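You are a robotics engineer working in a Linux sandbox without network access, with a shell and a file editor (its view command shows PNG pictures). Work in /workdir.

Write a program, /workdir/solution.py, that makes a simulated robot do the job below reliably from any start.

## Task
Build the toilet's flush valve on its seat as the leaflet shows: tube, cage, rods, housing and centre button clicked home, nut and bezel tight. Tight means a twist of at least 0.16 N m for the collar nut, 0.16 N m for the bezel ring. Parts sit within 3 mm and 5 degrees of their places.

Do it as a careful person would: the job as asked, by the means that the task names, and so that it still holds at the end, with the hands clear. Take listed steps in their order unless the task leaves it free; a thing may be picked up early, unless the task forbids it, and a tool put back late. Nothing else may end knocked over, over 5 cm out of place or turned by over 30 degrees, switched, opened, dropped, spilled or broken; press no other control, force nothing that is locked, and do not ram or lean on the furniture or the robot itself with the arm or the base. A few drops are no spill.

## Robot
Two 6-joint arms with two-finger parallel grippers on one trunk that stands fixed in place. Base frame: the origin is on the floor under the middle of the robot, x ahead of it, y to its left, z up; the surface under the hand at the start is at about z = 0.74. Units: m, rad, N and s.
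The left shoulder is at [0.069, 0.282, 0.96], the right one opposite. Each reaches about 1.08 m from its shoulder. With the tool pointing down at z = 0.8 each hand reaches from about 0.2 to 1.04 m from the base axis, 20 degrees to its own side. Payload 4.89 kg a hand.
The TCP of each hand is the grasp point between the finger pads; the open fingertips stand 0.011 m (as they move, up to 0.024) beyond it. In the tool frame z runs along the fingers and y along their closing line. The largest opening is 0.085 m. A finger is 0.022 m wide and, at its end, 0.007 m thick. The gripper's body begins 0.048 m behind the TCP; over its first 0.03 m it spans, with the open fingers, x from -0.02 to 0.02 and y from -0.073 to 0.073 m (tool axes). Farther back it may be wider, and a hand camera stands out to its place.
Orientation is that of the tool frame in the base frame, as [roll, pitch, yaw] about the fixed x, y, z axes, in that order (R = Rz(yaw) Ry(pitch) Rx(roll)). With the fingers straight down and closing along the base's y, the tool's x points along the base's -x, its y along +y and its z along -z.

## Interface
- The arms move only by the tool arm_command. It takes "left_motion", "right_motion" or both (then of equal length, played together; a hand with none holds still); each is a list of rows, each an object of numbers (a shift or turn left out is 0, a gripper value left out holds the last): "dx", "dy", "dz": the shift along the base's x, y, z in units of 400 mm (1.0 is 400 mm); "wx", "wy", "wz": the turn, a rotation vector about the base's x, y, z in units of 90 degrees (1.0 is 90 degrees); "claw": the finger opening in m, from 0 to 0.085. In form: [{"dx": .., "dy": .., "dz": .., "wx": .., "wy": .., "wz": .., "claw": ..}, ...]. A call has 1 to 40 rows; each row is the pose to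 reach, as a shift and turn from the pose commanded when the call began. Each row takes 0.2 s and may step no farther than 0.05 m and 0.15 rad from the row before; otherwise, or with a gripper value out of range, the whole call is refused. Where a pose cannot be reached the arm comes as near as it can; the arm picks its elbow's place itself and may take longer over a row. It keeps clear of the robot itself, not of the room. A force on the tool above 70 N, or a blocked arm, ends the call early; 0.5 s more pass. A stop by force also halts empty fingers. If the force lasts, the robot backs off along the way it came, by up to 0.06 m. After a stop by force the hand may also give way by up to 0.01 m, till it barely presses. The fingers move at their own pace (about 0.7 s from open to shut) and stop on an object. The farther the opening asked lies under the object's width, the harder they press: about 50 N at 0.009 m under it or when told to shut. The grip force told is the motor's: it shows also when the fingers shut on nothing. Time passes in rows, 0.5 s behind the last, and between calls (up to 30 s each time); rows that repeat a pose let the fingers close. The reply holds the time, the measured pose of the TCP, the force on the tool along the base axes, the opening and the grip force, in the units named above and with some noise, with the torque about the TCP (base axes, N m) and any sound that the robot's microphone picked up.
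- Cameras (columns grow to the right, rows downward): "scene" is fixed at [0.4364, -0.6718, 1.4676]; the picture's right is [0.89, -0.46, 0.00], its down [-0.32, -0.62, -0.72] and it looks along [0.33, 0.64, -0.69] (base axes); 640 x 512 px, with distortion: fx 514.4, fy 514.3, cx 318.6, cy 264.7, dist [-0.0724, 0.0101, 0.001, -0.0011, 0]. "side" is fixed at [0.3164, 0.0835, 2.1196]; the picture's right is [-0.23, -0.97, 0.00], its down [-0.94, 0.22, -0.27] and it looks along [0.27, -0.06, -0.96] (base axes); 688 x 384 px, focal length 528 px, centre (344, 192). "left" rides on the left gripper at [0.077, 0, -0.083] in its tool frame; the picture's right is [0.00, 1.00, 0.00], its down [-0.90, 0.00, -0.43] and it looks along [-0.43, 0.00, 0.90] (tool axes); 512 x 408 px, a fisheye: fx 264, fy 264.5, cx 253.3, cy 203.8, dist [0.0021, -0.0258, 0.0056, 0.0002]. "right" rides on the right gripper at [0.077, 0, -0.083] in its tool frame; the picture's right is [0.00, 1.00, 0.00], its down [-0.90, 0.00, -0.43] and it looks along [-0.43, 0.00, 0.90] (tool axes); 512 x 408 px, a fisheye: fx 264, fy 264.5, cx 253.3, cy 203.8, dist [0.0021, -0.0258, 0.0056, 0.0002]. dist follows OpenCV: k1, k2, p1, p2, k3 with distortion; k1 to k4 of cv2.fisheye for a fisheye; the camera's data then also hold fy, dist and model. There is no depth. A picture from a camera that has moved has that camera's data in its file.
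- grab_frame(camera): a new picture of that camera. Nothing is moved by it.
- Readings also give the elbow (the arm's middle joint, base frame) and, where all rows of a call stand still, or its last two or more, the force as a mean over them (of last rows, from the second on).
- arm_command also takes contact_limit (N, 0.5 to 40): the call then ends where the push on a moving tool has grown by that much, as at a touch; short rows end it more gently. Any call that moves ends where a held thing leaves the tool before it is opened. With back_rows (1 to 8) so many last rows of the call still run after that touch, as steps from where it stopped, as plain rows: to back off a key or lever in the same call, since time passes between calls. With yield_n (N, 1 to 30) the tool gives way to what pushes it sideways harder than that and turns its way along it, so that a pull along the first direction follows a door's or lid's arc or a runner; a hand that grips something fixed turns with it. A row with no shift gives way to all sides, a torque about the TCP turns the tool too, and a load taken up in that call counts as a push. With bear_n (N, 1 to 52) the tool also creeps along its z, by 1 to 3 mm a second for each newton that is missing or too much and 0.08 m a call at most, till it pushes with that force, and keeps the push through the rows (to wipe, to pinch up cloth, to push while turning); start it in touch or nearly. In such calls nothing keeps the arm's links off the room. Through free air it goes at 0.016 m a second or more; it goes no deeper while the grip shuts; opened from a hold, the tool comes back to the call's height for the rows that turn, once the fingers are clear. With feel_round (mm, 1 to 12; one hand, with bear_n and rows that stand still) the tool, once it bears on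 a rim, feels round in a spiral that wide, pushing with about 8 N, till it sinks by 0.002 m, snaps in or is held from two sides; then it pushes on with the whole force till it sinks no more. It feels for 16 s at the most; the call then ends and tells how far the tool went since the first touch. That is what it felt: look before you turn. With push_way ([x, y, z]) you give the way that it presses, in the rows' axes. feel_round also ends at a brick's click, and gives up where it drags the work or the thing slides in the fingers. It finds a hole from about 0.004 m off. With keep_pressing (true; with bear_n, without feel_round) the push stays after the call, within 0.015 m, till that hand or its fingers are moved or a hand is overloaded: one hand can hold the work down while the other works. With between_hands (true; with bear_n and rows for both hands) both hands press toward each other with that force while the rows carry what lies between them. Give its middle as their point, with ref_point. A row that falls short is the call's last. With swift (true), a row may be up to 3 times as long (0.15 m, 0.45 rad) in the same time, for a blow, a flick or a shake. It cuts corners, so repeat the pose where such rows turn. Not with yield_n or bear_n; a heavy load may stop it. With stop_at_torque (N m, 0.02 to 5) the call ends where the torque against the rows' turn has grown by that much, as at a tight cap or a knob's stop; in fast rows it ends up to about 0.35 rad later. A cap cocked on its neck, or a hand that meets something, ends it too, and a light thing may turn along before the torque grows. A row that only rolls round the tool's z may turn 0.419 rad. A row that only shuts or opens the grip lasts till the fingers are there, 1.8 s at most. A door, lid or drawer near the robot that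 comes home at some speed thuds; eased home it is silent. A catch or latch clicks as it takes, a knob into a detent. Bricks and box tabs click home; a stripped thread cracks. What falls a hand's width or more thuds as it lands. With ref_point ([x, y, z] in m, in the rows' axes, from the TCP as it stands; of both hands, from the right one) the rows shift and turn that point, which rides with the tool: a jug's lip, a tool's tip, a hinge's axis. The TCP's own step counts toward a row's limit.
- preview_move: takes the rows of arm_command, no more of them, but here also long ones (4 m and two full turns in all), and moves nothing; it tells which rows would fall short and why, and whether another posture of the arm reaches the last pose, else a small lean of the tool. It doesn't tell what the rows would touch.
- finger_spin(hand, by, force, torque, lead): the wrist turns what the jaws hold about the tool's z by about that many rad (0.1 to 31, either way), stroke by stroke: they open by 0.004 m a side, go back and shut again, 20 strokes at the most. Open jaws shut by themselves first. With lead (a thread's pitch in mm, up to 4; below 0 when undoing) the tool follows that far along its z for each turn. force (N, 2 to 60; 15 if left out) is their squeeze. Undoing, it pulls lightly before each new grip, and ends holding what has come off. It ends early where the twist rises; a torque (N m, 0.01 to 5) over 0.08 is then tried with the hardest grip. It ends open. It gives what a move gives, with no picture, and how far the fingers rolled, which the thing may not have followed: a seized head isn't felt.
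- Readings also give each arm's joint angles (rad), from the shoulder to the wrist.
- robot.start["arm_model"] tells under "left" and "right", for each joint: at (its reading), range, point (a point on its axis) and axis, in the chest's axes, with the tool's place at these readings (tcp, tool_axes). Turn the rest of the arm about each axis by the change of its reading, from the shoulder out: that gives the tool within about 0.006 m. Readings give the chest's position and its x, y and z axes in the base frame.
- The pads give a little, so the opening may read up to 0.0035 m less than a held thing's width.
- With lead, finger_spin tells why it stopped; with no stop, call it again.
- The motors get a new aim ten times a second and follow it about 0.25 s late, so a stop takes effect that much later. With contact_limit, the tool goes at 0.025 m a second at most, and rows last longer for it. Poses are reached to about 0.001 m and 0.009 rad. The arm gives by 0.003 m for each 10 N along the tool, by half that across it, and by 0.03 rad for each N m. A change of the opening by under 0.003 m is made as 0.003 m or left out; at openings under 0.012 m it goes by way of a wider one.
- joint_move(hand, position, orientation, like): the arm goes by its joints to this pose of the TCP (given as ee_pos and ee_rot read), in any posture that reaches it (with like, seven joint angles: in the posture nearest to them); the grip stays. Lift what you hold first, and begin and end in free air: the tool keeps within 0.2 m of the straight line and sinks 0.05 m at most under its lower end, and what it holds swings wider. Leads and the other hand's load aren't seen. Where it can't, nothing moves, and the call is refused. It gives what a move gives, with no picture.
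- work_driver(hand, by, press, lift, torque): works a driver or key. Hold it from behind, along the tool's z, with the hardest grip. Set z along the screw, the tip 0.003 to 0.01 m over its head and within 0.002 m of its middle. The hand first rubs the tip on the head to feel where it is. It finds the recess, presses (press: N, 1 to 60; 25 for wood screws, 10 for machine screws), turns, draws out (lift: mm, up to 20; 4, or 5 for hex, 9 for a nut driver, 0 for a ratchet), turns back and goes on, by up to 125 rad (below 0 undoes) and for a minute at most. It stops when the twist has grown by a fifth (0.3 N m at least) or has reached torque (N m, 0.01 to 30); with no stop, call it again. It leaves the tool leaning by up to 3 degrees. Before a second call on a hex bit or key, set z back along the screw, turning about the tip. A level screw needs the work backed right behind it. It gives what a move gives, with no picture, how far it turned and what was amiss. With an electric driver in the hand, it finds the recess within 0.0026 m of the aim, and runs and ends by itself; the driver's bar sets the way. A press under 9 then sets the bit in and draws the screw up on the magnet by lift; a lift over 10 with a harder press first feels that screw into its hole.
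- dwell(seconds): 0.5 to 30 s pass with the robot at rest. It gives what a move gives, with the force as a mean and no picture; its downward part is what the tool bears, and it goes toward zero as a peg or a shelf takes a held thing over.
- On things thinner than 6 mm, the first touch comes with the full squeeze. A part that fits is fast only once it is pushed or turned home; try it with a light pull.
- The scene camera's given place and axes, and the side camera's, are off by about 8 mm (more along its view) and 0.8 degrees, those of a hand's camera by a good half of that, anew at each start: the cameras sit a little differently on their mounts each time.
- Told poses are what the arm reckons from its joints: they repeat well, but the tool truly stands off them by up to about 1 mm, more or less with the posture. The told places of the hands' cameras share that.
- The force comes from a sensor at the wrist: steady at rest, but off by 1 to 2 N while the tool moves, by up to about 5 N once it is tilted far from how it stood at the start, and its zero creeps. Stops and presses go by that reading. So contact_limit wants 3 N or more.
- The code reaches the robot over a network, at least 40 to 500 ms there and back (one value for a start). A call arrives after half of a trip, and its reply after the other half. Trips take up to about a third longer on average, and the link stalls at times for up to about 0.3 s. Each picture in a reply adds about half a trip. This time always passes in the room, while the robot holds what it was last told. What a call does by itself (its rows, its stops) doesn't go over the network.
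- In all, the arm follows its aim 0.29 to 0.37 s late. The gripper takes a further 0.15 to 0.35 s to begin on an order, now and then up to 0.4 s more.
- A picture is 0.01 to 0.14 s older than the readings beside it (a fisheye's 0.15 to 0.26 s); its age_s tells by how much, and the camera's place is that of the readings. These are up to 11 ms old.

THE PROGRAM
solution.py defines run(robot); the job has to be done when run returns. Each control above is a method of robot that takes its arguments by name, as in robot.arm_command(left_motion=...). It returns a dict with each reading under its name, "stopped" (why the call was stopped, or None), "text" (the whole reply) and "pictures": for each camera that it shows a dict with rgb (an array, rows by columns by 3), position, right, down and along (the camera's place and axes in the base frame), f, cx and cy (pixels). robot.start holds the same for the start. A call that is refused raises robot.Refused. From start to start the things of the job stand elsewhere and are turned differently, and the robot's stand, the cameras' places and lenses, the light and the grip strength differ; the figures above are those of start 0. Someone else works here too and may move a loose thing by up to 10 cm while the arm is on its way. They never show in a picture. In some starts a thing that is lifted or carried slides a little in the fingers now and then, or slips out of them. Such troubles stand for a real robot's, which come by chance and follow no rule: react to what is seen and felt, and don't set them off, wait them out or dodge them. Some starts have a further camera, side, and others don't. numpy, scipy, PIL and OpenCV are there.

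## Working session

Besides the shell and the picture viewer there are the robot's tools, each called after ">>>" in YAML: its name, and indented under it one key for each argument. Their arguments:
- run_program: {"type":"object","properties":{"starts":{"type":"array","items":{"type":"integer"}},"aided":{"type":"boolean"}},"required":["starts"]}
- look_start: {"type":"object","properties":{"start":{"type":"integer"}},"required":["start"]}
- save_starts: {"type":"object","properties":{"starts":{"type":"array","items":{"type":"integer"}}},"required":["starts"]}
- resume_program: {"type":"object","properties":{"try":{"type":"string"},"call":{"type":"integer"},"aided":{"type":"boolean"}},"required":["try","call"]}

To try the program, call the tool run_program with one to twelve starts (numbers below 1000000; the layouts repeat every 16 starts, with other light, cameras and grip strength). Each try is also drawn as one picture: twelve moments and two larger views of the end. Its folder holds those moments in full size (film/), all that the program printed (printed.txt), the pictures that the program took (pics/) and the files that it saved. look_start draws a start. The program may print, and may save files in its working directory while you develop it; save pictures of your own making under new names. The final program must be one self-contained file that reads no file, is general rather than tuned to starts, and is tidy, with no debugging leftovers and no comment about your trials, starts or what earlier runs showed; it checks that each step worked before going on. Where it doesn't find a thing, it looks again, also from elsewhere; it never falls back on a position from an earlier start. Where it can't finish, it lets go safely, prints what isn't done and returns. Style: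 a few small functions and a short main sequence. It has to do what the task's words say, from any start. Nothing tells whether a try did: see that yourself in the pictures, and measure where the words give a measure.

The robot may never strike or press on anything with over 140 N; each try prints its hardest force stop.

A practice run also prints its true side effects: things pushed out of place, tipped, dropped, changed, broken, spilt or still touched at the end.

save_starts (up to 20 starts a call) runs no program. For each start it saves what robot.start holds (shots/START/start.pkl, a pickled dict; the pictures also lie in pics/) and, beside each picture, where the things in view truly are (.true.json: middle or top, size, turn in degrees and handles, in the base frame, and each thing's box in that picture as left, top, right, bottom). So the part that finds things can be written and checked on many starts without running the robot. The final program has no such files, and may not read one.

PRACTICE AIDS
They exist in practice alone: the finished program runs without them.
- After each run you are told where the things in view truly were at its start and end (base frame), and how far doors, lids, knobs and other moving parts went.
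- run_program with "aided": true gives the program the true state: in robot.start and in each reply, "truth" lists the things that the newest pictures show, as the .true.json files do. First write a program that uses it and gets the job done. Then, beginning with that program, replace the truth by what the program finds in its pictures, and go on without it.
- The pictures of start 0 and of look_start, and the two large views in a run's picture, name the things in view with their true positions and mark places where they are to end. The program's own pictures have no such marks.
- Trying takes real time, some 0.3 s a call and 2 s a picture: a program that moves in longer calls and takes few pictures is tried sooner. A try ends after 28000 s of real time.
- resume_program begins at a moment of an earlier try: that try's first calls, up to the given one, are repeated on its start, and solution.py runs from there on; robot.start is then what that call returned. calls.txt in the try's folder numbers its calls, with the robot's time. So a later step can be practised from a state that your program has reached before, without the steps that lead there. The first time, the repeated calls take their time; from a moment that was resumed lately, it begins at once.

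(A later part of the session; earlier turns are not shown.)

>>> run_program:
  starts: [32,33,34,35,36,37,40,41,42,43,44,45]

```text
start 32: the program ran to its end; ended at 3917 s after 970 calls; force stops 2, the hardest at 93 N; side effects: none; picture: runs/030_start32/film.png
truly, at the start (base frame, m): seal disc middle [0.607, 0.266, 0.752], turned -152.0 degrees; ring float middle [0.705, 0.381, 0.755], turned -63.0 degrees; stop collar middle [0.716, 0.216, 0.748], turned -1.0 degrees; small float middle [0.727, 0.297, 0.756], turned -145.0 degrees; slider weight middle [0.921, -0.013, 0.751], turned -13.0 degrees; top bridge middle [0.654, -0.363, 0.745], turned -90.0 degrees; ring button middle [0.699, -0.199, 0.754], turned -159.0 degrees; overflow tube middle [0.854, 0.23, 0.83], turned -118.0 degrees; valve cage middle [0.592, -0.041, 0.786], turned -168.0 degrees; guide rod middle [0.832, 0.188, 0.787], turned -118.0 degrees; guide rod middle [0.812, 0.151, 0.787], turned -118.0 degrees; collar nut middle [0.556, -0.288, 0.746], turned 149.0 degrees; button housing middle [0.906, -0.25, 0.756], turned 161.0 degrees; centre button middle [0.928, -0.168, 0.75], turned 60.0 degrees; bezel ring middle [0.849, -0.133, 0.747], turned 38.0 degrees; parts holder middle [0.835, 0.193, 0.751], turned -118.0 degrees
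truly, at the end (base frame, m): seal disc middle [0.72, -0.049, 0.797], turned 149.0 degrees; ring float middle [0.72, -0.049, 0.824], turned -49.0 degrees; stop collar middle [0.721, -0.014, 0.876], turned -77.0 degrees; small float middle [0.721, -0.013, 0.9], turned 104.0 degrees; slider weight middle [0.72, -0.087, 0.879], turned -55.0 degrees; top bridge middle [0.72, -0.049, 0.932], turned 89.0 degrees; ring button middle [0.724, -0.059, 0.984], turned -55.0 degrees; overflow tube middle [0.72, -0.049, 0.879], turned -145.0 degrees; valve cage middle [0.72, -0.05, 0.83], turned -91.0 degrees; guide rod middle [0.72, -0.087, 0.9], turned -65.0 degrees; guide rod middle [0.721, -0.013, 0.9], turned 148.0 degrees; collar nut middle [0.72, -0.049, 0.943], turned -152.0 degrees; button housing middle [0.722, -0.054, 0.971], turned -117.0 degrees; centre button middle [0.724, -0.06, 0.989], turned 166.0 degrees; bezel ring middle [0.723, -0.058, 0.982], turned 35.0 degrees
Trying again: the ring float was dropped on purpose.
Trying again: the second rod was dropped on purpose.
Trying again: the small float was dropped on purpose.
Trying again: the small float slipped out of the fingers.
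Trying again: the small float slipped out of the fingers.
Trying again: the button housing was dropped on purpose.
Trying again: the bezel ring was dropped on purpose.
Trying again: the right hand did not get where it had to.
Trying again: the right hand did not get where it had to.
Trying again: the right hand did not get where it had to.
Trying again: the left hand did not get where it had to.
Trying again: the right hand did not get where it had to.
Trying again: the right hand did not get where it had to.
Trying again: the right hand did not get where it had to.
Trying again: the right hand did not get where it had to.
Stopped: the right hand did not get where it had to. Not done: bezel ring.

start 33: the program ran to its end; ended at 2383 s after 662 calls; force stops 0; side effects: none; picture: runs/030_start33/film.png
truly, at the start (base frame, m): seal disc middle [0.469, 0.324, 0.752], turned 92.0 degrees; ring float middle [0.659, 0.191, 0.755], turned -168.0 degrees; stop collar middle [0.85, 0.345, 0.748], turned 127.0 degrees; small float middle [0.673, 0.292, 0.756], turned 114.0 degrees; slider weight middle [0.488, 0.445, 0.751], turned -157.0 degrees; top bridge middle [0.502, -0.018, 0.745], turned 137.0 degrees; ring button middle [0.422, -0.248, 0.754], turned 174.0 degrees; overflow tube middle [0.582, 0.476, 0.83], turned -74.0 degrees; valve cage middle [0.569, 0.296, 0.786], turned -89.0 degrees; guide rod middle [0.595, 0.43, 0.787], turned -74.0 degrees; guide rod middle [0.607, 0.39, 0.787], turned -74.0 degrees; collar nut middle [0.45, 0.206, 0.746], turned -108.0 degrees; button housing middle [0.663, 0.093, 0.756], turned 82.0 degrees; centre button middle [0.4, -0.041, 0.75], turned -23.0 degrees; bezel ring middle [0.571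, -0.124, 0.747], turned -161.0 degrees; parts holder middle [0.593, 0.436, 0.751], turned -74.0 degrees
truly, at the end (base frame, m): seal disc middle [0.571, 0.1, 0.796], turned -13.0 degrees; ring float middle [0.572, 0.1, 0.823], turned 137.0 degrees; stop collar middle [0.569, 0.137, 0.875], turned 52.0 degrees; small float middle [0.569, 0.137, 0.899], turned 39.0 degrees; slider weight middle [0.571, 0.063, 0.878], turned 94.0 degrees; top bridge middle [0.571, 0.1, 0.931], turned 91.0 degrees; ring button middle [0.42, -0.231, 0.762], turned 159.0 degrees; overflow tube middle [0.571, 0.1, 0.878], turned -98.0 degrees; valve cage middle [0.57, 0.1, 0.829], turned -88.0 degrees; guide rod middle [0.571, 0.063, 0.899], turned -15.0 degrees; guide rod middle [0.569, 0.137, 0.899], turned 150.0 degrees; collar nut middle [0.571, 0.1, 0.942], turned -122.0 degrees; button housing middle [0.571, 0.1, 0.966], turned 75.0 degrees; centre button middle [0.4, -0.041, 0.75], turned -23.0 degrees; bezel ring middle [0.571, -0.124, 0.747], turned -161.0 degrees; parts holder middle [0.593, 0.436, 0.751], turned -74.0 degrees
Trying again: the seal disc was dropped on purpose.
Trying again: the slider weight was dropped on purpose.
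Trying again: the top bridge was dropped on purpose.
Trying again: the button housing is not where it was.
Trying again: the ring button was dropped on purpose.
Trying again: the ring button is not where it was.
Trying again: the ring button is not where it was.
Trying again: the ring button was not gripped.
Trying again: the ring button is not where it was.
Trying again: the ring button was not gripped.
Trying again: the ring button is not where it was.
Trying again: the ring button was not gripped.
Trying again: the ring button is not where it was.
Stopped: the ring button could not be fitted. Not done: ring button, centre button, bezel ring.

start 34: the program ran to its end; ended at 2073 s after 577 calls; force stops 0; side effects: dual stop on the floor; picture: runs/030_start34/film.png
truly, at the start (base frame, m): seal disc middle [0.527, 0.156, 0.752], turned -96.0 degrees; ring float middle [0.504, 0.047, 0.755], turned 36.0 degrees; stop collar middle [0.531, 0.281, 0.748], turned 165.0 degrees; small float middle [0.748, 0.289, 0.756], turned -94.0 degrees; slider weight middle [0.461, 0.293, 0.751], turned 76.0 degrees; top bridge middle [0.481, -0.163, 0.745], turned 65.0 degrees; ring button middle [0.586, -0.221, 0.754], turned 97.0 degrees; overflow tube middle [0.629, 0.316, 0.83], turned -96.0 degrees; valve cage middle [0.529, 0.406, 0.786], turned 5.0 degrees; guide rod middle [0.624, 0.268, 0.787], turned -96.0 degrees; guide rod middle [0.62, 0.226, 0.787], turned -96.0 degrees; collar nut middle [0.692, -0.191, 0.746], turned 117.0 degrees; button housing middle [0.746, -0.341, 0.756], turned -17.0 degrees; centre button middle [0.723, -0.024, 0.75], turned -51.0 degrees; bezel ring middle [0.736, 0.091, 0.747], turned -86.0 degrees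; parts holder middle [0.624, 0.274, 0.751], turned -96.0 degrees
truly, at the end (base frame, m): seal disc middle [0.62, 0.0, 0.796], turned -111.0 degrees; ring float middle [0.62, 0.0, 0.823], turned -159.0 degrees; stop collar middle [-0.417, 0.343, 0.011], turned 86.0 degrees; small float middle [0.748, 0.289, 0.756], turned -94.0 degrees; slider weight middle [0.619, -0.036, 0.878], turned 151.0 degrees; top bridge middle [0.481, -0.163, 0.745], turned 65.0 degrees; ring button middle [0.586, -0.221, 0.754], turned 97.0 degrees; overflow tube middle [0.62, 0.0, 0.878], turned -45.0 degrees; valve cage middle [0.62, 0.0, 0.829], turned -91.0 degrees; guide rod middle [0.619, -0.037, 0.899], turned -25.0 degrees; guide rod middle [0.621, 0.037, 0.899], turned -115.0 degrees; collar nut middle [0.692, -0.191, 0.746], turned 117.0 degrees; button housing middle [0.746, -0.341, 0.756], turned -17.0 degrees; centre button middle [0.723, -0.024, 0.75], turned -51.0 degrees; bezel ring middle [0.737, 0.091, 0.747], turned -86.0 degrees; parts holder middle [0.624, 0.274, 0.751], turned -96.0 degrees
Trying again: the overflow tube was dropped on purpose.
Trying again: the ring float slipped out of the fingers.
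Trying again: the first rod was dropped on purpose.
Trying again: the first rod is not where it was.
Trying again: the slider weight slipped out of the fingers.
Trying again: the stop collar was dropped on purpose.
Trying again: the stop collar is not where it was.
Trying again: the stop collar is not where it was.
Trying again: the stop collar was not gripped.
Trying again: the stop collar is not where it was.
Trying again: the stop collar is not where it was.
Trying again: the stop collar is not where it was.
Trying again: the stop collar is not where it was.
Trying again: the stop collar is not where it was.
Stopped: the stop collar could not be fitted. Not done: stop collar, small float, top bridge, collar nut, button housing, ring button, centre button, bezel ring.

start 35: the program ran to its end; ended at 2699 s after 739 calls; force stops 0; side effects: none; picture: runs/030_start35/film.png
truly, at the start (base frame, m): seal disc middle [0.549, -0.04, 0.752], turned -158.0 degrees; ring float middle [0.718, 0.287, 0.755], turned -103.0 degrees; stop collar middle [0.551, 0.28, 0.748], turned -79.0 degrees; small float middle [0.504, 0.352, 0.756], turned -31.0 degrees; slider weight middle [0.799, 0.266, 0.751], turned -178.0 degrees; top bridge middle [0.735, -0.287, 0.745], turned -42.0 degrees; ring button middle [0.537, -0.191, 0.754], turned -44.0 degrees; overflow tube middle [0.786, 0.446, 0.83], turned -86.0 degrees; valve cage middle [0.54, 0.133, 0.786], turned 91.0 degrees; guide rod middle [0.789, 0.398, 0.787], turned -86.0 degrees; guide rod middle [0.792, 0.356, 0.787], turned -86.0 degrees; collar nut middle [0.771, 0.001, 0.746], turned -144.0 degrees; button housing middle [0.824, 0.167, 0.756], turned -165.0 degrees; centre button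 middle [0.796, -0.067, 0.75], turned -161.0 degrees; bezel ring middle [0.643, -0.166, 0.747], turned -14.0 degrees; parts holder middle [0.789, 0.404, 0.751], turned -86.0 degrees
truly, at the end (base frame, m): seal disc middle [0.669, 0.1, 0.796], turned -146.0 degrees; ring float middle [0.669, 0.1, 0.823], turned -11.0 degrees; stop collar middle [0.67, 0.137, 0.875], turned -166.0 degrees; small float middle [0.669, 0.137, 0.899], turned -166.0 degrees; slider weight middle [0.671, 0.063, 0.878], turned -106.0 degrees; top bridge middle [0.67, 0.1, 0.931], turned 90.0 degrees; ring button middle [0.669, 0.1, 0.98], turned -31.0 degrees; overflow tube middle [0.669, 0.1, 0.878], turned -111.0 degrees; valve cage middle [0.67, 0.1, 0.829], turned 91.0 degrees; guide rod middle [0.671, 0.063, 0.899], turned 143.0 degrees; guide rod middle [0.669, 0.137, 0.899], turned -159.0 degrees; collar nut middle [0.669, 0.1, 0.942], turned -97.0 degrees; button housing middle [0.669, 0.1, 0.966], turned -143.0 degrees; centre button middle [0.669, 0.1, 0.985], turned -63.0 degrees; bezel ring middle [0.669, 0.1, 0.978], turned -82.0 degrees
Trying again: the ring float was dropped on purpose.
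Trying again: the second rod was dropped on purpose.
Trying again: the second rod was not gripped.
Trying again: the second rod slipped out of the fingers.
Trying again: the second rod is not where it was.
Trying again: the small float was dropped on purpose.
Trying again: the button housing was dropped on purpose.
Trying again: the bezel ring was dropped on purpose.
The valve is built.

start 36: the program ran to its end; ended at 1766 s after 503 calls; force stops 0; side effects: none; picture: runs/030_start36/film.png
truly, at the start (base frame, m): seal disc middle [0.787, 0.125, 0.752], turned 27.0 degrees; ring float middle [0.475, 0.111, 0.755], turned 146.0 degrees; stop collar middle [0.808, 0.391, 0.748], turned 38.0 degrees; small float middle [0.807, 0.271, 0.756], turned 175.0 degrees; slider weight middle [0.505, 0.372, 0.751], turned -139.0 degrees; top bridge middle [0.798, -0.066, 0.745], turned -175.0 degrees; ring button middle [0.483, -0.125, 0.754], turned -109.0 degrees; overflow tube middle [0.618, 0.386, 0.83], turned -61.0 degrees; valve cage middle [0.492, 0.238, 0.786], turned -2.0 degrees; guide rod middle [0.642, 0.344, 0.787], turned -61.0 degrees; guide rod middle [0.662, 0.308, 0.787], turned -61.0 degrees; collar nut middle [0.724, -0.311, 0.746], turned -117.0 degrees; button housing middle [0.556, -0.173, 0.756], turned 96.0 degrees; centre button middle [0.506, -0.041, 0.75], turned 79.0 degrees; bezel ring middle [0.723, -0.171, 0.747], turned 113.0 degrees; parts holder middle [0.639, 0.35, 0.751], turned -61.0 degrees
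truly, at the end (base frame, m): seal disc middle [0.62, 0.05, 0.796], turned 69.0 degrees; ring float middle [0.62, 0.05, 0.823], turned -94.0 degrees; stop collar middle [0.62, 0.087, 0.875], turned -51.0 degrees; small float middle [0.62, 0.087, 0.899], turned 100.0 degrees; slider weight middle [0.619, 0.013, 0.878], turned -166.0 degrees; top bridge middle [0.868, 0.058, 0.761], turned -87.0 degrees; ring button middle [0.483, -0.125, 0.754], turned -109.0 degrees; overflow tube middle [0.62, 0.05, 0.878], turned -90.0 degrees; valve cage middle [0.62, 0.05, 0.829], turned -90.0 degrees; guide rod middle [0.62, 0.013, 0.899], turned 15.0 degrees; guide rod middle [0.62, 0.087, 0.899], turned -105.0 degrees; collar nut middle [0.724, -0.311, 0.746], turned -117.0 degrees; button housing middle [0.556, -0.173, 0.756], turned 96.0 degrees; centre button middle [0.506, -0.041, 0.75], turned 79.0 degrees; bezel ring middle [0.723, -0.171, 0.747], turned 113.0 degrees; parts holder middle [0.639, 0.35, 0.751], turned -61.0 degrees
Trying again: the seal disc was dropped on purpose.
Trying again: the seal disc was not gripped.
Trying again: the slider weight was dropped on purpose.
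Trying again: the top bridge was dropped on purpose.
Trying again: the top bridge was not found.
Trying again: the top bridge was not found.
Trying again: the top bridge is not where it was.
Trying again: the top bridge was not found.
Trying again: the top bridge was not found.
Trying again: the top bridge is not where it was.
Trying again: the top bridge was not found.
Trying again: the top bridge was not found.
Stopped: the top bridge could not be fitted. Not done: top bridge, collar nut, button housing, ring button, centre button, bezel ring.

start 37: the program ran to its end; ended at 1510 s after 403 calls; force stops 0; side effects: none; picture: runs/030_start37/film.png
truly, at the start (base frame, m): seal disc middle [0.46, 0.277, 0.752], turned -14.0 degrees; ring float middle [0.843, 0.241, 0.755], turned -4.0 degrees; stop collar middle [0.693, 0.356, 0.748], turned -153.0 degrees; small float middle [0.453, 0.116, 0.756], turned -83.0 degrees; slider weight middle [0.601, 0.344, 0.751], turned 103.0 degrees; top bridge middle [0.584, -0.265, 0.745], turned 133.0 degrees; ring button middle [0.489, -0.373, 0.754], turned 18.0 degrees; overflow tube middle [0.625, 0.26, 0.83], turned -89.0 degrees; valve cage middle [0.768, -0.041, 0.786], turned 118.0 degrees; guide rod middle [0.627, 0.212, 0.787], turned -89.0 degrees; guide rod middle [0.628, 0.17, 0.787], turned -89.0 degrees; collar nut middle [0.525, 0.098, 0.746], turned -23.0 degrees; button housing middle [0.644, -0.385, 0.756], turned 173.0 degrees; centre button middle [0.685, -0.171, 0.75], turned -141.0 degrees; bezel ring middle [0.491, -0.075, 0.747], turned 92.0 degrees; parts holder middle [0.626, 0.218, 0.751], turned -89.0 degrees
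truly, at the end (base frame, m): seal disc middle [0.621, -0.05, 0.796], turned -41.0 degrees; ring float middle [0.62, -0.05, 0.823], turned -39.0 degrees; stop collar middle [0.62, -0.013, 0.875], turned -107.0 degrees; small float middle [0.62, -0.013, 0.899], turned -172.0 degrees; slider weight middle [0.621, -0.086, 0.878], turned 175.0 degrees; top bridge middle [0.621, -0.049, 0.931], turned -90.0 degrees; ring button middle [0.489, -0.373, 0.754], turned 18.0 degrees; overflow tube middle [0.621, -0.05, 0.878], turned 38.0 degrees; valve cage middle [0.62, -0.05, 0.829], turned 90.0 degrees; guide rod middle [0.62, -0.087, 0.899], turned -45.0 degrees; guide rod middle [0.62, -0.013, 0.899], turned 25.0 degrees; collar nut middle [0.621, -0.049, 0.942], turned -105.0 degrees; button housing middle [0.644, -0.385, 0.756], turned 173.0 degrees; centre button middle [0.685, -0.171, 0.75], turned -141.0 degrees; bezel ring middle [0.491, -0.075, 0.747], turned 92.0 degrees
Trying again: the overflow tube was dropped on purpose.
Trying again: the first rod was dropped on purpose.
Trying again: the stop collar was dropped on purpose.
Trying again: the collar nut was dropped on purpose.
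Trying again: the collar nut was not gripped.
Trying again: the collar nut was not gripped.
Trying again: the collar nut was not gripped.
Trying again: the collar nut was not gripped.
Trying again: the collar nut was not gripped.
Trying again: the collar nut was not gripped.
Trying again: the collar nut was not gripped.
Trying again: the collar nut was not gripped.
Stopped: the collar nut could not be fitted. Not done: collar nut, button housing, ring button, centre button, bezel ring.

start 40: the program ran to its end; ended at 1474 s after 445 calls; force stops 0; side effects: none; picture: runs/030_start40/film.png
truly, at the start (base frame, m): seal disc middle [0.398, 0.092, 0.752], turned -160.0 degrees; ring float middle [0.412, 0.527, 0.755], turned 48.0 degrees; stop collar middle [0.49, 0.503, 0.748], turned -151.0 degrees; small float middle [0.451, 0.365, 0.756], turned -64.0 degrees; slider weight middle [0.341, 0.267, 0.751], turned -152.0 degrees; top bridge middle [0.55, -0.342, 0.745], turned 75.0 degrees; ring button middle [0.406, -0.09, 0.754], turned -154.0 degrees; overflow tube middle [0.706, 0.247, 0.83], turned -109.0 degrees; valve cage middle [0.424, 0.247, 0.786], turned -91.0 degrees; guide rod middle [0.69, 0.202, 0.787], turned -109.0 degrees; guide rod middle [0.676, 0.162, 0.787], turned -109.0 degrees; collar nut middle [0.71, 0.06, 0.746], turned -64.0 degrees; button housing middle [0.503, -0.169, 0.756], turned 80.0 degrees; centre button middle [0.387, -0.203, 0.75], turned 113.0 degrees; bezel ring middle [0.663, -0.068, 0.747], turned -13.0 degrees; parts holder middle [0.692, 0.207, 0.751], turned -109.0 degrees
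truly, at the end (base frame, m): seal disc middle [0.52, 0.049, 0.796], turned -158.0 degrees; ring float middle [0.521, 0.049, 0.823], turned -38.0 degrees; stop collar middle [0.52, 0.087, 0.875], turned 132.0 degrees; small float middle [0.52, 0.087, 0.899], turned 161.0 degrees; slider weight middle [0.52, 0.013, 0.878], turned -135.0 degrees; top bridge middle [0.521, 0.05, 0.931], turned 90.0 degrees; ring button middle [0.406, -0.09, 0.754], turned -154.0 degrees; overflow tube middle [0.52, 0.049, 0.878], turned -96.0 degrees; valve cage middle [0.52, 0.05, 0.829], turned -91.0 degrees; guide rod middle [0.52, 0.013, 0.899], turned -30.0 degrees; guide rod middle [0.52, 0.087, 0.899], turned -75.0 degrees; collar nut middle [0.52, 0.049, 0.942], turned -34.0 degrees; button housing middle [0.503, -0.169, 0.756], turned 80.0 degrees; centre button middle [0.387, -0.203, 0.75], turned 113.0 degrees; bezel ring middle [0.663, -0.068, 0.747], turned -13.0 degrees
Trying again: the overflow tube was dropped on purpose.
Trying again: the first rod was dropped on purpose.
Trying again: the stop collar was not gripped.
Trying again: the stop collar was dropped on purpose.
Trying again: the collar nut was dropped on purpose.
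Trying again: the right hand did not get where it had to.
Trying again: the collar nut was not gripped.
Trying again: the collar nut was not gripped.
Trying again: the collar nut was not gripped.
Trying again: the collar nut was not gripped.
Trying again: the collar nut was not gripped.
Trying again: the collar nut was not gripped.
Trying again: the collar nut was not gripped.
Stopped: the collar nut could not be fitted. Not done: collar nut, button housing, ring button, centre button, bezel ring.

start 41: the program ran to its end; ended at 1657 s after 441 calls; force stops 0; side effects: none; picture: runs/030_start41/film.png
truly, at the start (base frame, m): seal disc middle [0.583, 0.05, 0.752], turned 159.0 degrees; ring float middle [0.805, 0.112, 0.755], turned 37.0 degrees; stop collar middle [0.789, 0.299, 0.748], turned 106.0 degrees; small float middle [0.547, 0.189, 0.756], turned -37.0 degrees; slider weight middle [0.581, 0.25, 0.751], turned -162.0 degrees; top bridge middle [0.674, -0.224, 0.745], turned 101.0 degrees; ring button middle [0.697, -0.347, 0.754], turned -144.0 degrees; overflow tube middle [0.71, 0.244, 0.83], turned -121.0 degrees; valve cage middle [0.863, -0.008, 0.786], turned 112.0 degrees; guide rod middle [0.685, 0.203, 0.787], turned -121.0 degrees; guide rod middle [0.663, 0.167, 0.787], turned -121.0 degrees; collar nut middle [0.582, -0.112, 0.746], turned -26.0 degrees; button housing middle [0.753, -0.187, 0.756], turned -159.0 degrees; centre button middle [0.875, -0.367, 0.75], turned -136.0 degrees; bezel ring middle [0.853, -0.234, 0.747], turned 175.0 degrees; parts holder middle [0.688, 0.208, 0.751], turned -121.0 degrees
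truly, at the end (base frame, m): 
Trying again: the ring float was dropped on purpose.
Trying again: the ring float is not where it was.
Trying again: the second rod was dropped on purpose.
Trying again: the second rod was not gripped.
Trying again: the second rod is not where it was.
Trying again: the second rod is not where it was.
Trying again: the second rod is not where it was.
Trying again: the second rod is not where it was.
Trying again: the second rod was not gripped.
Trying again: the second rod was not gripped.
Trying again: the second rod was not gripped.
Stopped: the second rod could not be fitted. Not done: second rod, slider weight, stop collar, small float, top bridge, collar nut, button housing, ring button, centre button, bezel ring.

start 42: the program ran to its end; ended at 1394 s after 396 calls; force stops 0; side effects: dual weight on the floor; picture: runs/030_start42/film.png
truly, at the start (base frame, m): seal disc middle [0.752, -0.117, 0.752], turned -47.0 degrees; ring float middle [0.506, 0.053, 0.755], turned 107.0 degrees; stop collar middle [0.583, 0.142, 0.748], turned 69.0 degrees; small float middle [0.816, 0.081, 0.756], turned -111.0 degrees; slider weight middle [0.525, 0.205, 0.751], turned -83.0 degrees; top bridge middle [0.505, -0.159, 0.745], turned -117.0 degrees; ring button middle [0.64, -0.246, 0.754], turned 33.0 degrees; overflow tube middle [0.696, 0.27, 0.83], turned -85.0 degrees; valve cage middle [0.695, 0.075, 0.786], turned 109.0 degrees; guide rod middle [0.7, 0.222, 0.787], turned -85.0 degrees; guide rod middle [0.704, 0.18, 0.787], turned -85.0 degrees; collar nut middle [0.597, -0.409, 0.746], turned 7.0 degrees; button housing middle [0.643, -0.333, 0.756], turned -32.0 degrees; centre button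 middle [0.486, -0.299, 0.75], turned -39.0 degrees; bezel ring middle [0.599, -0.543, 0.747], turned 97.0 degrees; parts holder middle [0.7, 0.228, 0.751], turned -85.0 degrees
truly, at the end (base frame, m): seal disc middle [0.62, -0.099, 0.796], turned -32.0 degrees; ring float middle [0.62, -0.099, 0.823], turned 122.0 degrees; stop collar middle [0.583, 0.142, 0.748], turned 69.0 degrees; small float middle [0.816, 0.081, 0.756], turned -111.0 degrees; slider weight middle [-0.675, 0.691, 0.011], turned -68.0 degrees; top bridge middle [0.505, -0.159, 0.745], turned -117.0 degrees; ring button middle [0.64, -0.246, 0.754], turned 33.0 degrees; overflow tube middle [0.62, -0.099, 0.878], turned -120.0 degrees; valve cage middle [0.62, -0.1, 0.829], turned 90.0 degrees; guide rod middle [0.62, -0.137, 0.899], turned -1.0 degrees; guide rod middle [0.62, -0.063, 0.899], turned -105.0 degrees; collar nut middle [0.597, -0.409, 0.746], turned 7.0 degrees; button housing middle [0.643, -0.333, 0.756], turned -32.0 degrees; centre button middle [0.486, -0.299, 0.75], turned -39.0 degrees; bezel ring middle [0.599, -0.543, 0.747], turned 97.0 degrees
Trying again: the seal disc was dropped on purpose.
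Trying again: the slider weight was dropped on purpose.
Trying again: the slider weight was not found.
Trying again: the slider weight was not found.
Trying again: the slider weight was not found.
Trying again: the slider weight was not found.
Trying again: the slider weight was not found.
Trying again: the slider weight was not found.
Trying again: the slider weight was not found.
Trying again: the slider weight was not found.
Stopped: the slider weight could not be fitted. Not done: slider weight, stop collar, small float, top bridge, collar nut, button housing, ring button, centre button, bezel ring.

start 43: the program ran to its end; ended at 2295 s after 625 calls; force stops 0; side effects: none; picture: runs/030_start43/film.png
truly, at the start (base frame, m): seal disc middle [0.659, 0.17, 0.752], turned 39.0 degrees; ring float middle [0.422, 0.284, 0.755], turned 50.0 degrees; stop collar middle [0.422, 0.143, 0.748], turned -24.0 degrees; small float middle [0.73, 0.029, 0.756], turned -52.0 degrees; slider weight middle [0.502, 0.11, 0.751], turned 167.0 degrees; top bridge middle [0.486, -0.273, 0.745], turned -108.0 degrees; ring button middle [0.43, -0.445, 0.754], turned 33.0 degrees; overflow tube middle [0.547, 0.286, 0.83], turned -95.0 degrees; valve cage middle [0.695, -0.093, 0.786], turned 5.0 degrees; guide rod middle [0.543, 0.239, 0.787], turned -95.0 degrees; guide rod middle [0.54, 0.197, 0.787], turned -95.0 degrees; collar nut middle [0.645, -0.228, 0.746], turned -8.0 degrees; button housing middle [0.458, -0.053, 0.756], turned 11.0 degrees; centre button middle [0.393, -0.256, 0.75], turned 18.0 degrees; bezel ring middle [0.738, -0.245, 0.747], turned 171.0 degrees; parts holder middle [0.544, 0.245, 0.751], turned -95.0 degrees
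truly, at the end (base frame, m): seal disc middle [0.569, -0.05, 0.796], turned 78.0 degrees; ring float middle [0.569, -0.05, 0.823], turned -171.0 degrees; stop collar middle [0.57, -0.013, 0.875], turned 15.0 degrees; small float middle [0.57, -0.013, 0.899], turned 177.0 degrees; slider weight middle [0.571, -0.087, 0.878], turned -161.0 degrees; top bridge middle [0.57, -0.05, 0.931], turned -90.0 degrees; ring button middle [0.569, -0.049, 0.98], turned 86.0 degrees; overflow tube middle [0.569, -0.05, 0.878], turned -32.0 degrees; valve cage middle [0.57, -0.05, 0.829], turned 91.0 degrees; guide rod middle [0.571, -0.087, 0.899], turned -59.0 degrees; guide rod middle [0.57, -0.013, 0.899], turned 167.0 degrees; collar nut middle [0.569, -0.05, 0.942], turned 52.0 degrees; button housing middle [0.569, -0.05, 0.966], turned -23.0 degrees; centre button middle [0.569, -0.05, 0.985], turned -33.0 degrees; bezel ring middle [0.569, -0.05, 0.978], turned -157.0 degrees; parts holder middle [0.544, 0.245, 0.751], turned -95.0 degrees
Trying again: the seal disc slipped out of the fingers.
Trying again: the overflow tube was dropped on purpose.
Trying again: the first rod was dropped on purpose.
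Trying again: the stop collar was dropped on purpose.
Trying again: the small float slipped out of the fingers.
Trying again: the collar nut was dropped on purpose.
Trying again: the centre button was dropped on purpose.
The valve is built.

start 44: the program ran to its end; ended at 1510 s after 403 calls; force stops 0; side effects: none; picture: runs/030_start44/film.png
truly, at the start (base frame, m): seal disc middle [0.816, -0.054, 0.752], turned 158.0 degrees; ring float middle [0.51, -0.11, 0.755], turned -124.0 degrees; stop collar middle [0.592, 0.211, 0.748], turned -54.0 degrees; small float middle [0.786, 0.328, 0.756], turned -50.0 degrees; slider weight middle [0.573, 0.28, 0.751], turned -83.0 degrees; top bridge middle [0.569, -0.004, 0.745], turned -84.0 degrees; ring button middle [0.699, -0.434, 0.754], turned 52.0 degrees; overflow tube middle [0.721, 0.157, 0.83], turned -120.0 degrees; valve cage middle [0.826, 0.179, 0.786], turned -96.0 degrees; guide rod middle [0.697, 0.115, 0.787], turned -120.0 degrees; guide rod middle [0.676, 0.079, 0.787], turned -120.0 degrees; collar nut middle [0.542, -0.344, 0.746], turned 29.0 degrees; button housing middle [0.664, -0.269, 0.756], turned -25.0 degrees; centre button middle [0.572, -0.219, 0.75], turned 106.0 degrees; bezel ring middle [0.791, -0.187, 0.747], turned 32.0 degrees; parts holder middle [0.7, 0.12, 0.751], turned -120.0 degrees
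truly, at the end (base frame, m): seal disc middle [0.67, -0.099, 0.796], turned 159.0 degrees; ring float middle [0.67, -0.099, 0.823], turned -23.0 degrees; stop collar middle [0.592, 0.211, 0.748], turned -54.0 degrees; small float middle [0.786, 0.328, 0.756], turned -50.0 degrees; slider weight middle [0.573, 0.28, 0.751], turned -83.0 degrees; top bridge middle [0.569, -0.004, 0.745], turned -84.0 degrees; ring button middle [0.699, -0.434, 0.754], turned 52.0 degrees; overflow tube middle [0.67, -0.099, 0.878], turned -135.0 degrees; valve cage middle [0.67, -0.1, 0.829], turned -90.0 degrees; guide rod middle [0.699, 0.132, 0.794], turned -84.0 degrees; guide rod middle [0.67, -0.063, 0.899], turned 150.0 degrees; collar nut middle [0.542, -0.344, 0.746], turned 29.0 degrees; button housing middle [0.664, -0.269, 0.756], turned -25.0 degrees; centre button middle [0.572, -0.219, 0.75], turned 106.0 degrees; bezel ring middle [0.791, -0.187, 0.747], turned 32.0 degrees
Trying again: the ring float was dropped on purpose.
Trying again: the second rod was dropped on purpose.
Trying again: the second rod is not where it was.
Trying again: the second rod is not where it was.
Trying again: the second rod is not where it was.
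Trying again: the second rod cannot be gripped where it is.
Trying again: the second rod is not where it was.
Trying again: the second rod is not where it was.
Trying again: the second rod is not where it was.
Trying again: the second rod is not where it was.
Stopped: the second rod could not be fitted. Not done: second rod, slider weight, stop collar, small float, top bridge, collar nut, button housing, ring button, centre button, bezel ring.

start 45: the program did not end by itself; ended at 259 s after 83 calls; force stops 0; side effects: none; picture: runs/030_start45/film.png
truly, at the start (base frame, m): seal disc middle [0.844, 0.236, 0.752], turned -83.0 degrees; ring float middle [0.653, 0.114, 0.755], turned -169.0 degrees; stop collar middle [0.551, 0.335, 0.748], turned -99.0 degrees; small float middle [0.822, 0.358, 0.756], turned 14.0 degrees; slider weight middle [0.828, 0.041, 0.751], turned -105.0 degrees; top bridge middle [0.53, -0.435, 0.745], turned -123.0 degrees; ring button middle [0.799, -0.298, 0.754], turned 61.0 degrees; overflow tube middle [0.614, 0.319, 0.83], turned -65.0 degrees; valve cage middle [0.527, -0.053, 0.786], turned 30.0 degrees; guide rod middle [0.635, 0.276, 0.787], turned -65.0 degrees; guide rod middle [0.653, 0.238, 0.787], turned -65.0 degrees; collar nut middle [0.775, -0.053, 0.746], turned -100.0 degrees; button housing middle [0.609, -0.303, 0.756], turned -5.0 degrees; centre button middle [0.641, -0.485, 0.75], turned 147.0 degrees; bezel ring middle [0.686, -0.21, 0.747], turned 167.0 degrees; parts holder middle [0.632, 0.281, 0.751], turned -65.0 degrees
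truly, at the end (base frame, m): seal disc middle [0.753, 0.087, 0.752], turned -105.0 degrees; ring float middle [0.653, 0.114, 0.755], turned -169.0 degrees; stop collar middle [0.551, 0.335, 0.748], turned -99.0 degrees; small float middle [0.822, 0.358, 0.756], turned 14.0 degrees; slider weight middle [0.828, 0.041, 0.751], turned -105.0 degrees; top bridge middle [0.53, -0.435, 0.745], turned -123.0 degrees; ring button middle [0.799, -0.298, 0.754], turned 61.0 degrees; overflow tube middle [0.614, 0.319, 0.83], turned -65.0 degrees; valve cage middle [0.527, -0.053, 0.786], turned 30.0 degrees; guide rod middle [0.635, 0.276, 0.787], turned -65.0 degrees; guide rod middle [0.653, 0.238, 0.787], turned -65.0 degrees; collar nut middle [0.775, -0.053, 0.746], turned -100.0 degrees; button housing middle [0.609, -0.303, 0.756], turned -5.0 degrees; centre button middle [0.641, -0.485, 0.75], turned 147.0 degrees; bezel ring middle [0.686, -0.21, 0.747], turned 167.0 degrees; parts holder middle [0.632, 0.281, 0.751], turned -65.0 degrees
Trying again: the seal disc was dropped on purpose.
```

```bash
cd /workdir; tail -25 runs/030_start45/printed.txt; tail -8 runs/030_start45/log.txt; tail -5 runs/030_start45/calls.txt
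```

```text
Trying again: the seal disc was dropped on purpose.
[51] missing []
[51] CHECKPOINT before seal disc
[51] seal disc left lean 0.0 slide 0 to seat
[54] #1 spot seal disc fit=0.75 moved=[ 0.22 -0.05  0.02]
[57] DROP seal disc at [740.  66. 932.]
[58]   >> heard: thud
[58] PRINT Trying again: the seal disc was dropped on purpose.
[58] CHECKPOINT trouble
79 252.2 s grab_frame
80 255.8 s arm_command
81 255.9 s grab_frame
82 259.2 s arm_command
83 259.3 s grab_frame
```

```bash
cd /workdir && for s in 37 40; do echo == $s; sed -n '/DROP collar nut/,$p' runs/030_start$s/log.txt | cut -c1-220 | head -42; done
```

```text
== 37
[329] DROP collar nut at [558.  21. 980.]
[330]   >> heard: thud
[330] PRINT Trying again: the collar nut was dropped on purpose.
[330] CHECKPOINT trouble
[355] stray collar nut [(0.61, 1, array([506.,  45., 740.])), (0.3, 1, array([620., -50., 949.])), (0.27, 1, array([513.,  47., 740.])), (0.26, 1, array([620., -50., 945.]))]
[355] {'seat': [620, -50, 740], 'leaflet': [859, -145, 740], 'holder': [626, 218, 740], 'button housing': [644, -386, 740], 'bezel ring': [491, -75, 740], 'ring button': [489, -373, 740], 'centre button': [699, -161, 750
[355] CHECKPOINT looked again
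[355] collar nut right lean 0.0 slide 0 to overflow tube
[357] #65 spot collar nut fit=0.56 moved=[ 0.35 -0.    0.02]
[362] #66 held collar nut fit=[0.52 0.5 ] moved=[ 0.06  0.49 -0.74] tilt=[ -0. -18.   0.]
[362] #67 mate overflow tube fit=0.42 moved=[0.13 0.25 0.  ] tilt=[-0. -0. -0.]
[364] #68 held collar nut fit=[0.52 0.51] moved=[ 0.12  0.02 -0.17] tilt=[ 0. -6. -0.]
[364] #69 mate overflow tube fit=0.46 moved=[0.25 0.27 0.  ] tilt=[-0. -0. -0.]
[366] down [0.07 0.08 1.35] [-0.8  0.6 -0.3]
[369] #70 check collar nut fit=0.56 moved=[-0.08  0.24  0.78]
[373] PRINT Trying again: the collar nut was not gripped.
[377] PRINT Trying again: the collar nut was not gripped.
[381] PRINT Trying again: the collar nut was not gripped.
[385] PRINT Trying again: the collar nut was not gripped.
[389] PRINT Trying again: the collar nut was not gripped.
[393] PRINT Trying again: the collar nut was not gripped.
[397] PRINT Trying again: the collar nut was not gripped.
[401] PRINT Trying again: the collar nut was not gripped.
[401] PRINT Stopped: the collar nut could not be fitted. Not done: collar nut, button housing, ring button, centre button, bezel ring.
== 40
[354] DROP collar nut at [710.  59. 812.]
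[355] PRINT Trying again: the collar nut was dropped on purpose.
[355] CHECKPOINT trouble
[380] stray collar nut [(0.7, 1, array([710.,  58., 740.])), (0.32, 0, array([582., 117., 760.])), (0.27, 1, array([520.,  50., 949.])), (0.25, 1, array([520.,  50., 945.]))]
[380] {'seat': [520, 50, 740], 'leaflet': [783, -22, 740], 'holder': [692, 208, 740], 'button housing': [502, -169, 740], 'centre button': [394, -222, 750], 'bezel ring': [664, -69, 740], 'ring button': [406, -90, 740], 
[380] CHECKPOINT looked again
[380] collar nut right lean 0.0 slide 0 to overflow tube
[382] #66 spot collar nut fit=0.54 moved=[0.05 0.27 0.03]
[387] #67 held collar nut fit=[0.51 0.51] moved=[ 0.38  0.34 -0.68] tilt=[ -0. -12.   0.]
[387] #68 mate overflow tube fit=0.44 moved=[-0.03  0.01  0.  ] tilt=[-1. -0. -0.]
[389] #69 held collar nut fit=[0.49 0.5 ] moved=[ 0.34  0.01 -0.38] tilt=[-0.  1. -0.]
[389] #70 mate overflow tube fit=0.5 moved=[-0.21  0.24 -0.  ] tilt=[-1. -0. -0.]
[391] down [-0.12 -0.39  7.45] [ 0.  -0.5  2.2]
[394] #71 check collar nut fit=0.6 moved=[ 0.03 -0.57  8.14]
[398] stroke False 5.55 [ 0.65  0.26 -2.41] [-1.4 -2.1 17.5] 0.04
[403] stroke False 11.09 [-0.15 -0.24 -1.94] [-2.4 -1.5 17.3] 0.03
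[408] stroke False 16.64 [ 0.15  0.26 -2.58] [-2.2 -2.6 17.4] 0.03
[413] stroke True 18.59 [-0.05  0.96 -1.21] [ 0.1 -0.2  1.1] -0.02
[415] CHECKPOINT run down
[415] pair [(np.float64(6.6), np.float64(1.4), 'right', array([ 1., -0.,  0.]), -1), (np.float64(6.6), np.float64(1.4), 'right', array([ 1., -0.,  0.]), -1), (np.float64(6.2), np.float64(1.4), 'left', array([ 1., -0.,  0
[415] PRINT Trying again: the right hand did not get where it had to.
[419] PRINT Trying again: the collar nut was not gripped.
[423] PRINT Trying again: the collar nut was not gripped.
[427] PRINT Trying again: the collar nut was not gripped.
[431] PRINT Trying again: the collar nut was not gripped.
[435] PRINT Trying again: the collar nut was not gripped.
[439] PRINT Trying again: the collar nut was not gripped.
[443] PRINT Trying again: the collar nut was not gripped.
[443] PRINT Stopped: the collar nut could not be fitted. Not done: collar nut, button housing, ring button, centre button, bezel ring.
```

```bash
cd /workdir && free -m; dmesg 2>/dev/null | tail -5; cat /sys/fs/cgroup/memory.max /sys/fs/cgroup/memory.events 2>/dev/null; ls runs/030_start45; sed -n '/DROP bezel/,$p' runs/030_start32/log.txt | cut -c1-260 | head -70
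```

```text
               total        used        free      shared  buff/cache   available
Mem:            3984         358        2936          13         923        3626
Swap:              0           0           0
calls.txt
film
film.png
log.txt
notes
pics
printed.txt
replies.txt
solution.py
state_51.pkl
state_58.pkl
sweep_83.pkl
[559] DROP bezel ring at [ 804. -103. 1022.]
[560]   >> heard: thud
[560] PRINT Trying again: the bezel ring was dropped on purpose.
[560] CHECKPOINT trouble
[586] stray bezel ring [(0.5, 1, array([941., -41., 740.])), (0.3, 0, array([858., 177., 790.])), (0.3, 0, array([852., 166., 790.])), (0.3, 0, array([863., 187., 790.]))]
[586] {'seat': [720, -50, 740], 'leaflet': [972, -105, 740], 'holder': [835, 194, 740], 'bezel ring': [941, -41, 740]}
[586] CHECKPOINT looked again
[586] bezel ring right lean 0.2 slide 0 to ring button
[588] #96 spot bezel ring fit=0.5 moved=[-0.19  0.55 -0.01]
[593] #97 held bezel ring fit=[0.37 0.4 ] moved=[-0.43  0.07 -0.14] tilt=[-1.  1. -0.]
[593] #98 mate ring button fit=0.3 moved=[-0.23  0.41 -0.  ] tilt=[-0. -1.  0.]
[595] #99 held bezel ring fit=[0.32 0.37] moved=[-0.33  0.08  0.27] tilt=[-0. -3.  0.]
[595] #100 mate ring button fit=0.31 moved=[-0.27  0.31 -0.  ] tilt=[-0.  0.  0.]
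[597] down [ 0.62  0.15 11.07] [0.5 0.  0.4]
[598]   >> heard: pop
[598] [ 714.3  -44.9 1004.1] F [ 2.  -0.3  7.3] gap 58.0 51.7 the right tool went since the first touch: [0.0002, 0.0008, -0.0021] | heard: pop
[599] down [ 0.4  -0.07  8.64] [0.3 0.  1.2]
[602] #101 check bezel ring fit=0.32 moved=[0.19 0.64 7.92]
[607] stroke False 5.55 [-0.29  0.5  -2.85] [-0.8  2.2 16.5] -0.01
[612] stroke False 11.1 [ 0.61  0.6  -1.58] [-1.1  1.8 17.2] 0.0
[617] stroke False 16.64 [ 0.01  0.5  -1.82] [-1.   0.1 17.8] 0.0
[622] stroke True 18.57 [ 0.51  0.7  -0.25] [-0.1 -0.4  1.2] -0.06
[624] CHECKPOINT run down
[624] pair [(np.float64(8.2), np.float64(3.0), 'left', array([ 0.5 , -0.87,  0.  ]), -1), (np.float64(8.2), np.float64(3.0), 'left', array([ 0.87, -0.5 ,  0.  ]), -1), (np.float64(8.2), np.float64(3.0), 'left', array([ 0.87, -0.5 ,  0.  ]), -1)]
[629] holder [0.26 0.26 0.13] [-1.7 -0.3 -0.3] 50.8
[633] turn 1 0.11 [ 0.21 -0.2  -0.45] [ 0.2 -0.1  0.1] -0.05
[637] turn 2 0.02 [ 0.21 -0.3  -0.25] [0.4 0.7 0.6] -0.31
[644]   >> heard: pop
[645]   >> heard: pop
[645] PRINT Trying again: the right hand did not get where it had to.
[646]   >> heard: snap
[650] stroke False 5.55 [0.31 0.9  0.15] [-1.4  0.3 19. ] -0.04
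[655] stroke True 8.39 [ 0.11  0.4  -0.28] [-0.4  0.   1.9] -0.05
[660] stroke True 8.94 [ 0.41  0.4  -0.28] [-1.1  0.9  1.4] -0.04
[665] stroke False 14.49 [ 0.31  0.2  -0.1 ] [-0.9  1.6 18.1] -0.04
[670] stroke False 20.04 [ 0.31  0.2  -0.94] [-0.2  0.3 17.7] -0.02
[675] stroke True 21.17 [0.11 0.7  0.35] [-0.1  1.5  1.8] -0.06
[677] CHECKPOINT run down
[677] pair [(np.float64(8.2), np.float64(3.0), 'left', array([ 0.5 , -0.87,  0.  ]), -1), (np.float64(8.2), np.float64(3.0), 'left', array([ 0.87, -0.5 ,  0.  ]), -1), (np.float64(8.2), np.float64(3.0), 'left', array([ 0.87, -0.5 ,  0.  ]), -1)]
[682] holder [ 0.16 -0.04 -0.37] [-1.4 -0.3 -0.9] 50.4
[686] turn 1 0.03 [-0.19  0.3   0.45] [0.1 1.5 0.9] -0.3
[690] turn 2 0.02 [-0.29  0.2   0.65] [0.4 1.3 1. ] -0.24
[698]   >> stopped in row 11 (right hand): the force on the tool passed its limit at 72 N (the readings are from after the stop); the commanded pose is now the m
[698] PRINT Trying again: the right hand did not get where it had to.
[702] stroke False 5.55 [0.11 0.7  0.15] [-0.9  1.  16.1] 0.01
[707] stroke True 9.09 [-0.39  0.7   0.32] [-0.1  0.5  1.2] -0.05
[712] stroke False 14.63 [ 0.51  0.7  -0.36] [-2.   0.1 18.8] -0.05
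[717] stroke True 15.5 [-0.09  0.5   0.11] [0.2 0.4 0.9] -0.05
[722] stroke False 21.05 [ 0.61  0.6  -0.31] [-1.9  1.4 17.5] -0.02
[724] CHECKPOINT run down
[724] pair [(np.float64(8.2), np.float64(3.0), 'left', array([ 0.5 , -0.87,  0.  ]), -1), (np.float64(8.2), np.float64(3.0), 'left', array([ 0.87, -0.5 ,  0.  ]), -1), (np.float64(8.2), np.float64(3.0), 'left', array([ 0.87, -0.5 ,  0.  ]), -1)]
[729] holder [ 0.46 -0.54  0.03] [-1.9 -1.1  0.3] 50.4
[733] turn 1 0.03 [ 0.51 -0.3  -0.35] [0.4 0.6 0.9] -0.33
[737] turn 2 0.03 [-0.59 -0.7  -0.15] [0.8 0.6 0.4] -0.32
[745] PRINT Trying again: the right hand did not get where it had to.
[750] stroke True 2.84 [-0.19  0.1  -0.25] [-0.4  0.2  0.9] -0.05
[755] stroke False 8.39 [ 0.41  0.7  -0.25] [-1.4 -0.1 17.6] -0.04
[760] stroke False 13.93 [0.51 0.8  0.22] [-0.9  0.1 19.1] -0.01
[765] stroke False 19.48 [ 0.11  0.3  -0.31] [-0.7  0.1 18.2] -0.02
[770] stroke False 25.03 [0.41 1.   0.15] [-1.6 -0.6 18.5] -0.03
[772] CHECKPOINT run down
[772] pair [(np.float64(8.2), np.float64(3.0), 'left', array([ 0.5 , -0.87,  0.  ]), -1), (np.float64(8.2), np.float64(3.0), 'left', array([ 0.87, -0.5 ,  0.  ]), -1), (np.float64(8.2), np.float64(3.0), 'left', array([ 0.87, -0.5 ,  0.  ]), -1)]
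[777] holder [-0.04  0.36 -0.37] [-1.7 -0.5 -0.2] 50.8
[781] turn 1 0.02 [-0.19  0.1   0.05] [0.2 0.9 0.6] -0.25
[785] turn 2 0.02 [-0.29  0.1   0.35] [-0.1  0.6  0.5] -0.28
[794] top second rod 28 [ 0.44 -0.73 -5.05] [-0.5  0.5  3.2] 2
[798]   >> heard: pop
[798] PRINT Trying again: the left hand did not get where it had to.
[804]   >> heard: pop
[804] stroke False 5.55 [ 1.01 -0.2  -1.25] [-1.1 -0.8 18.7] 0.04
```

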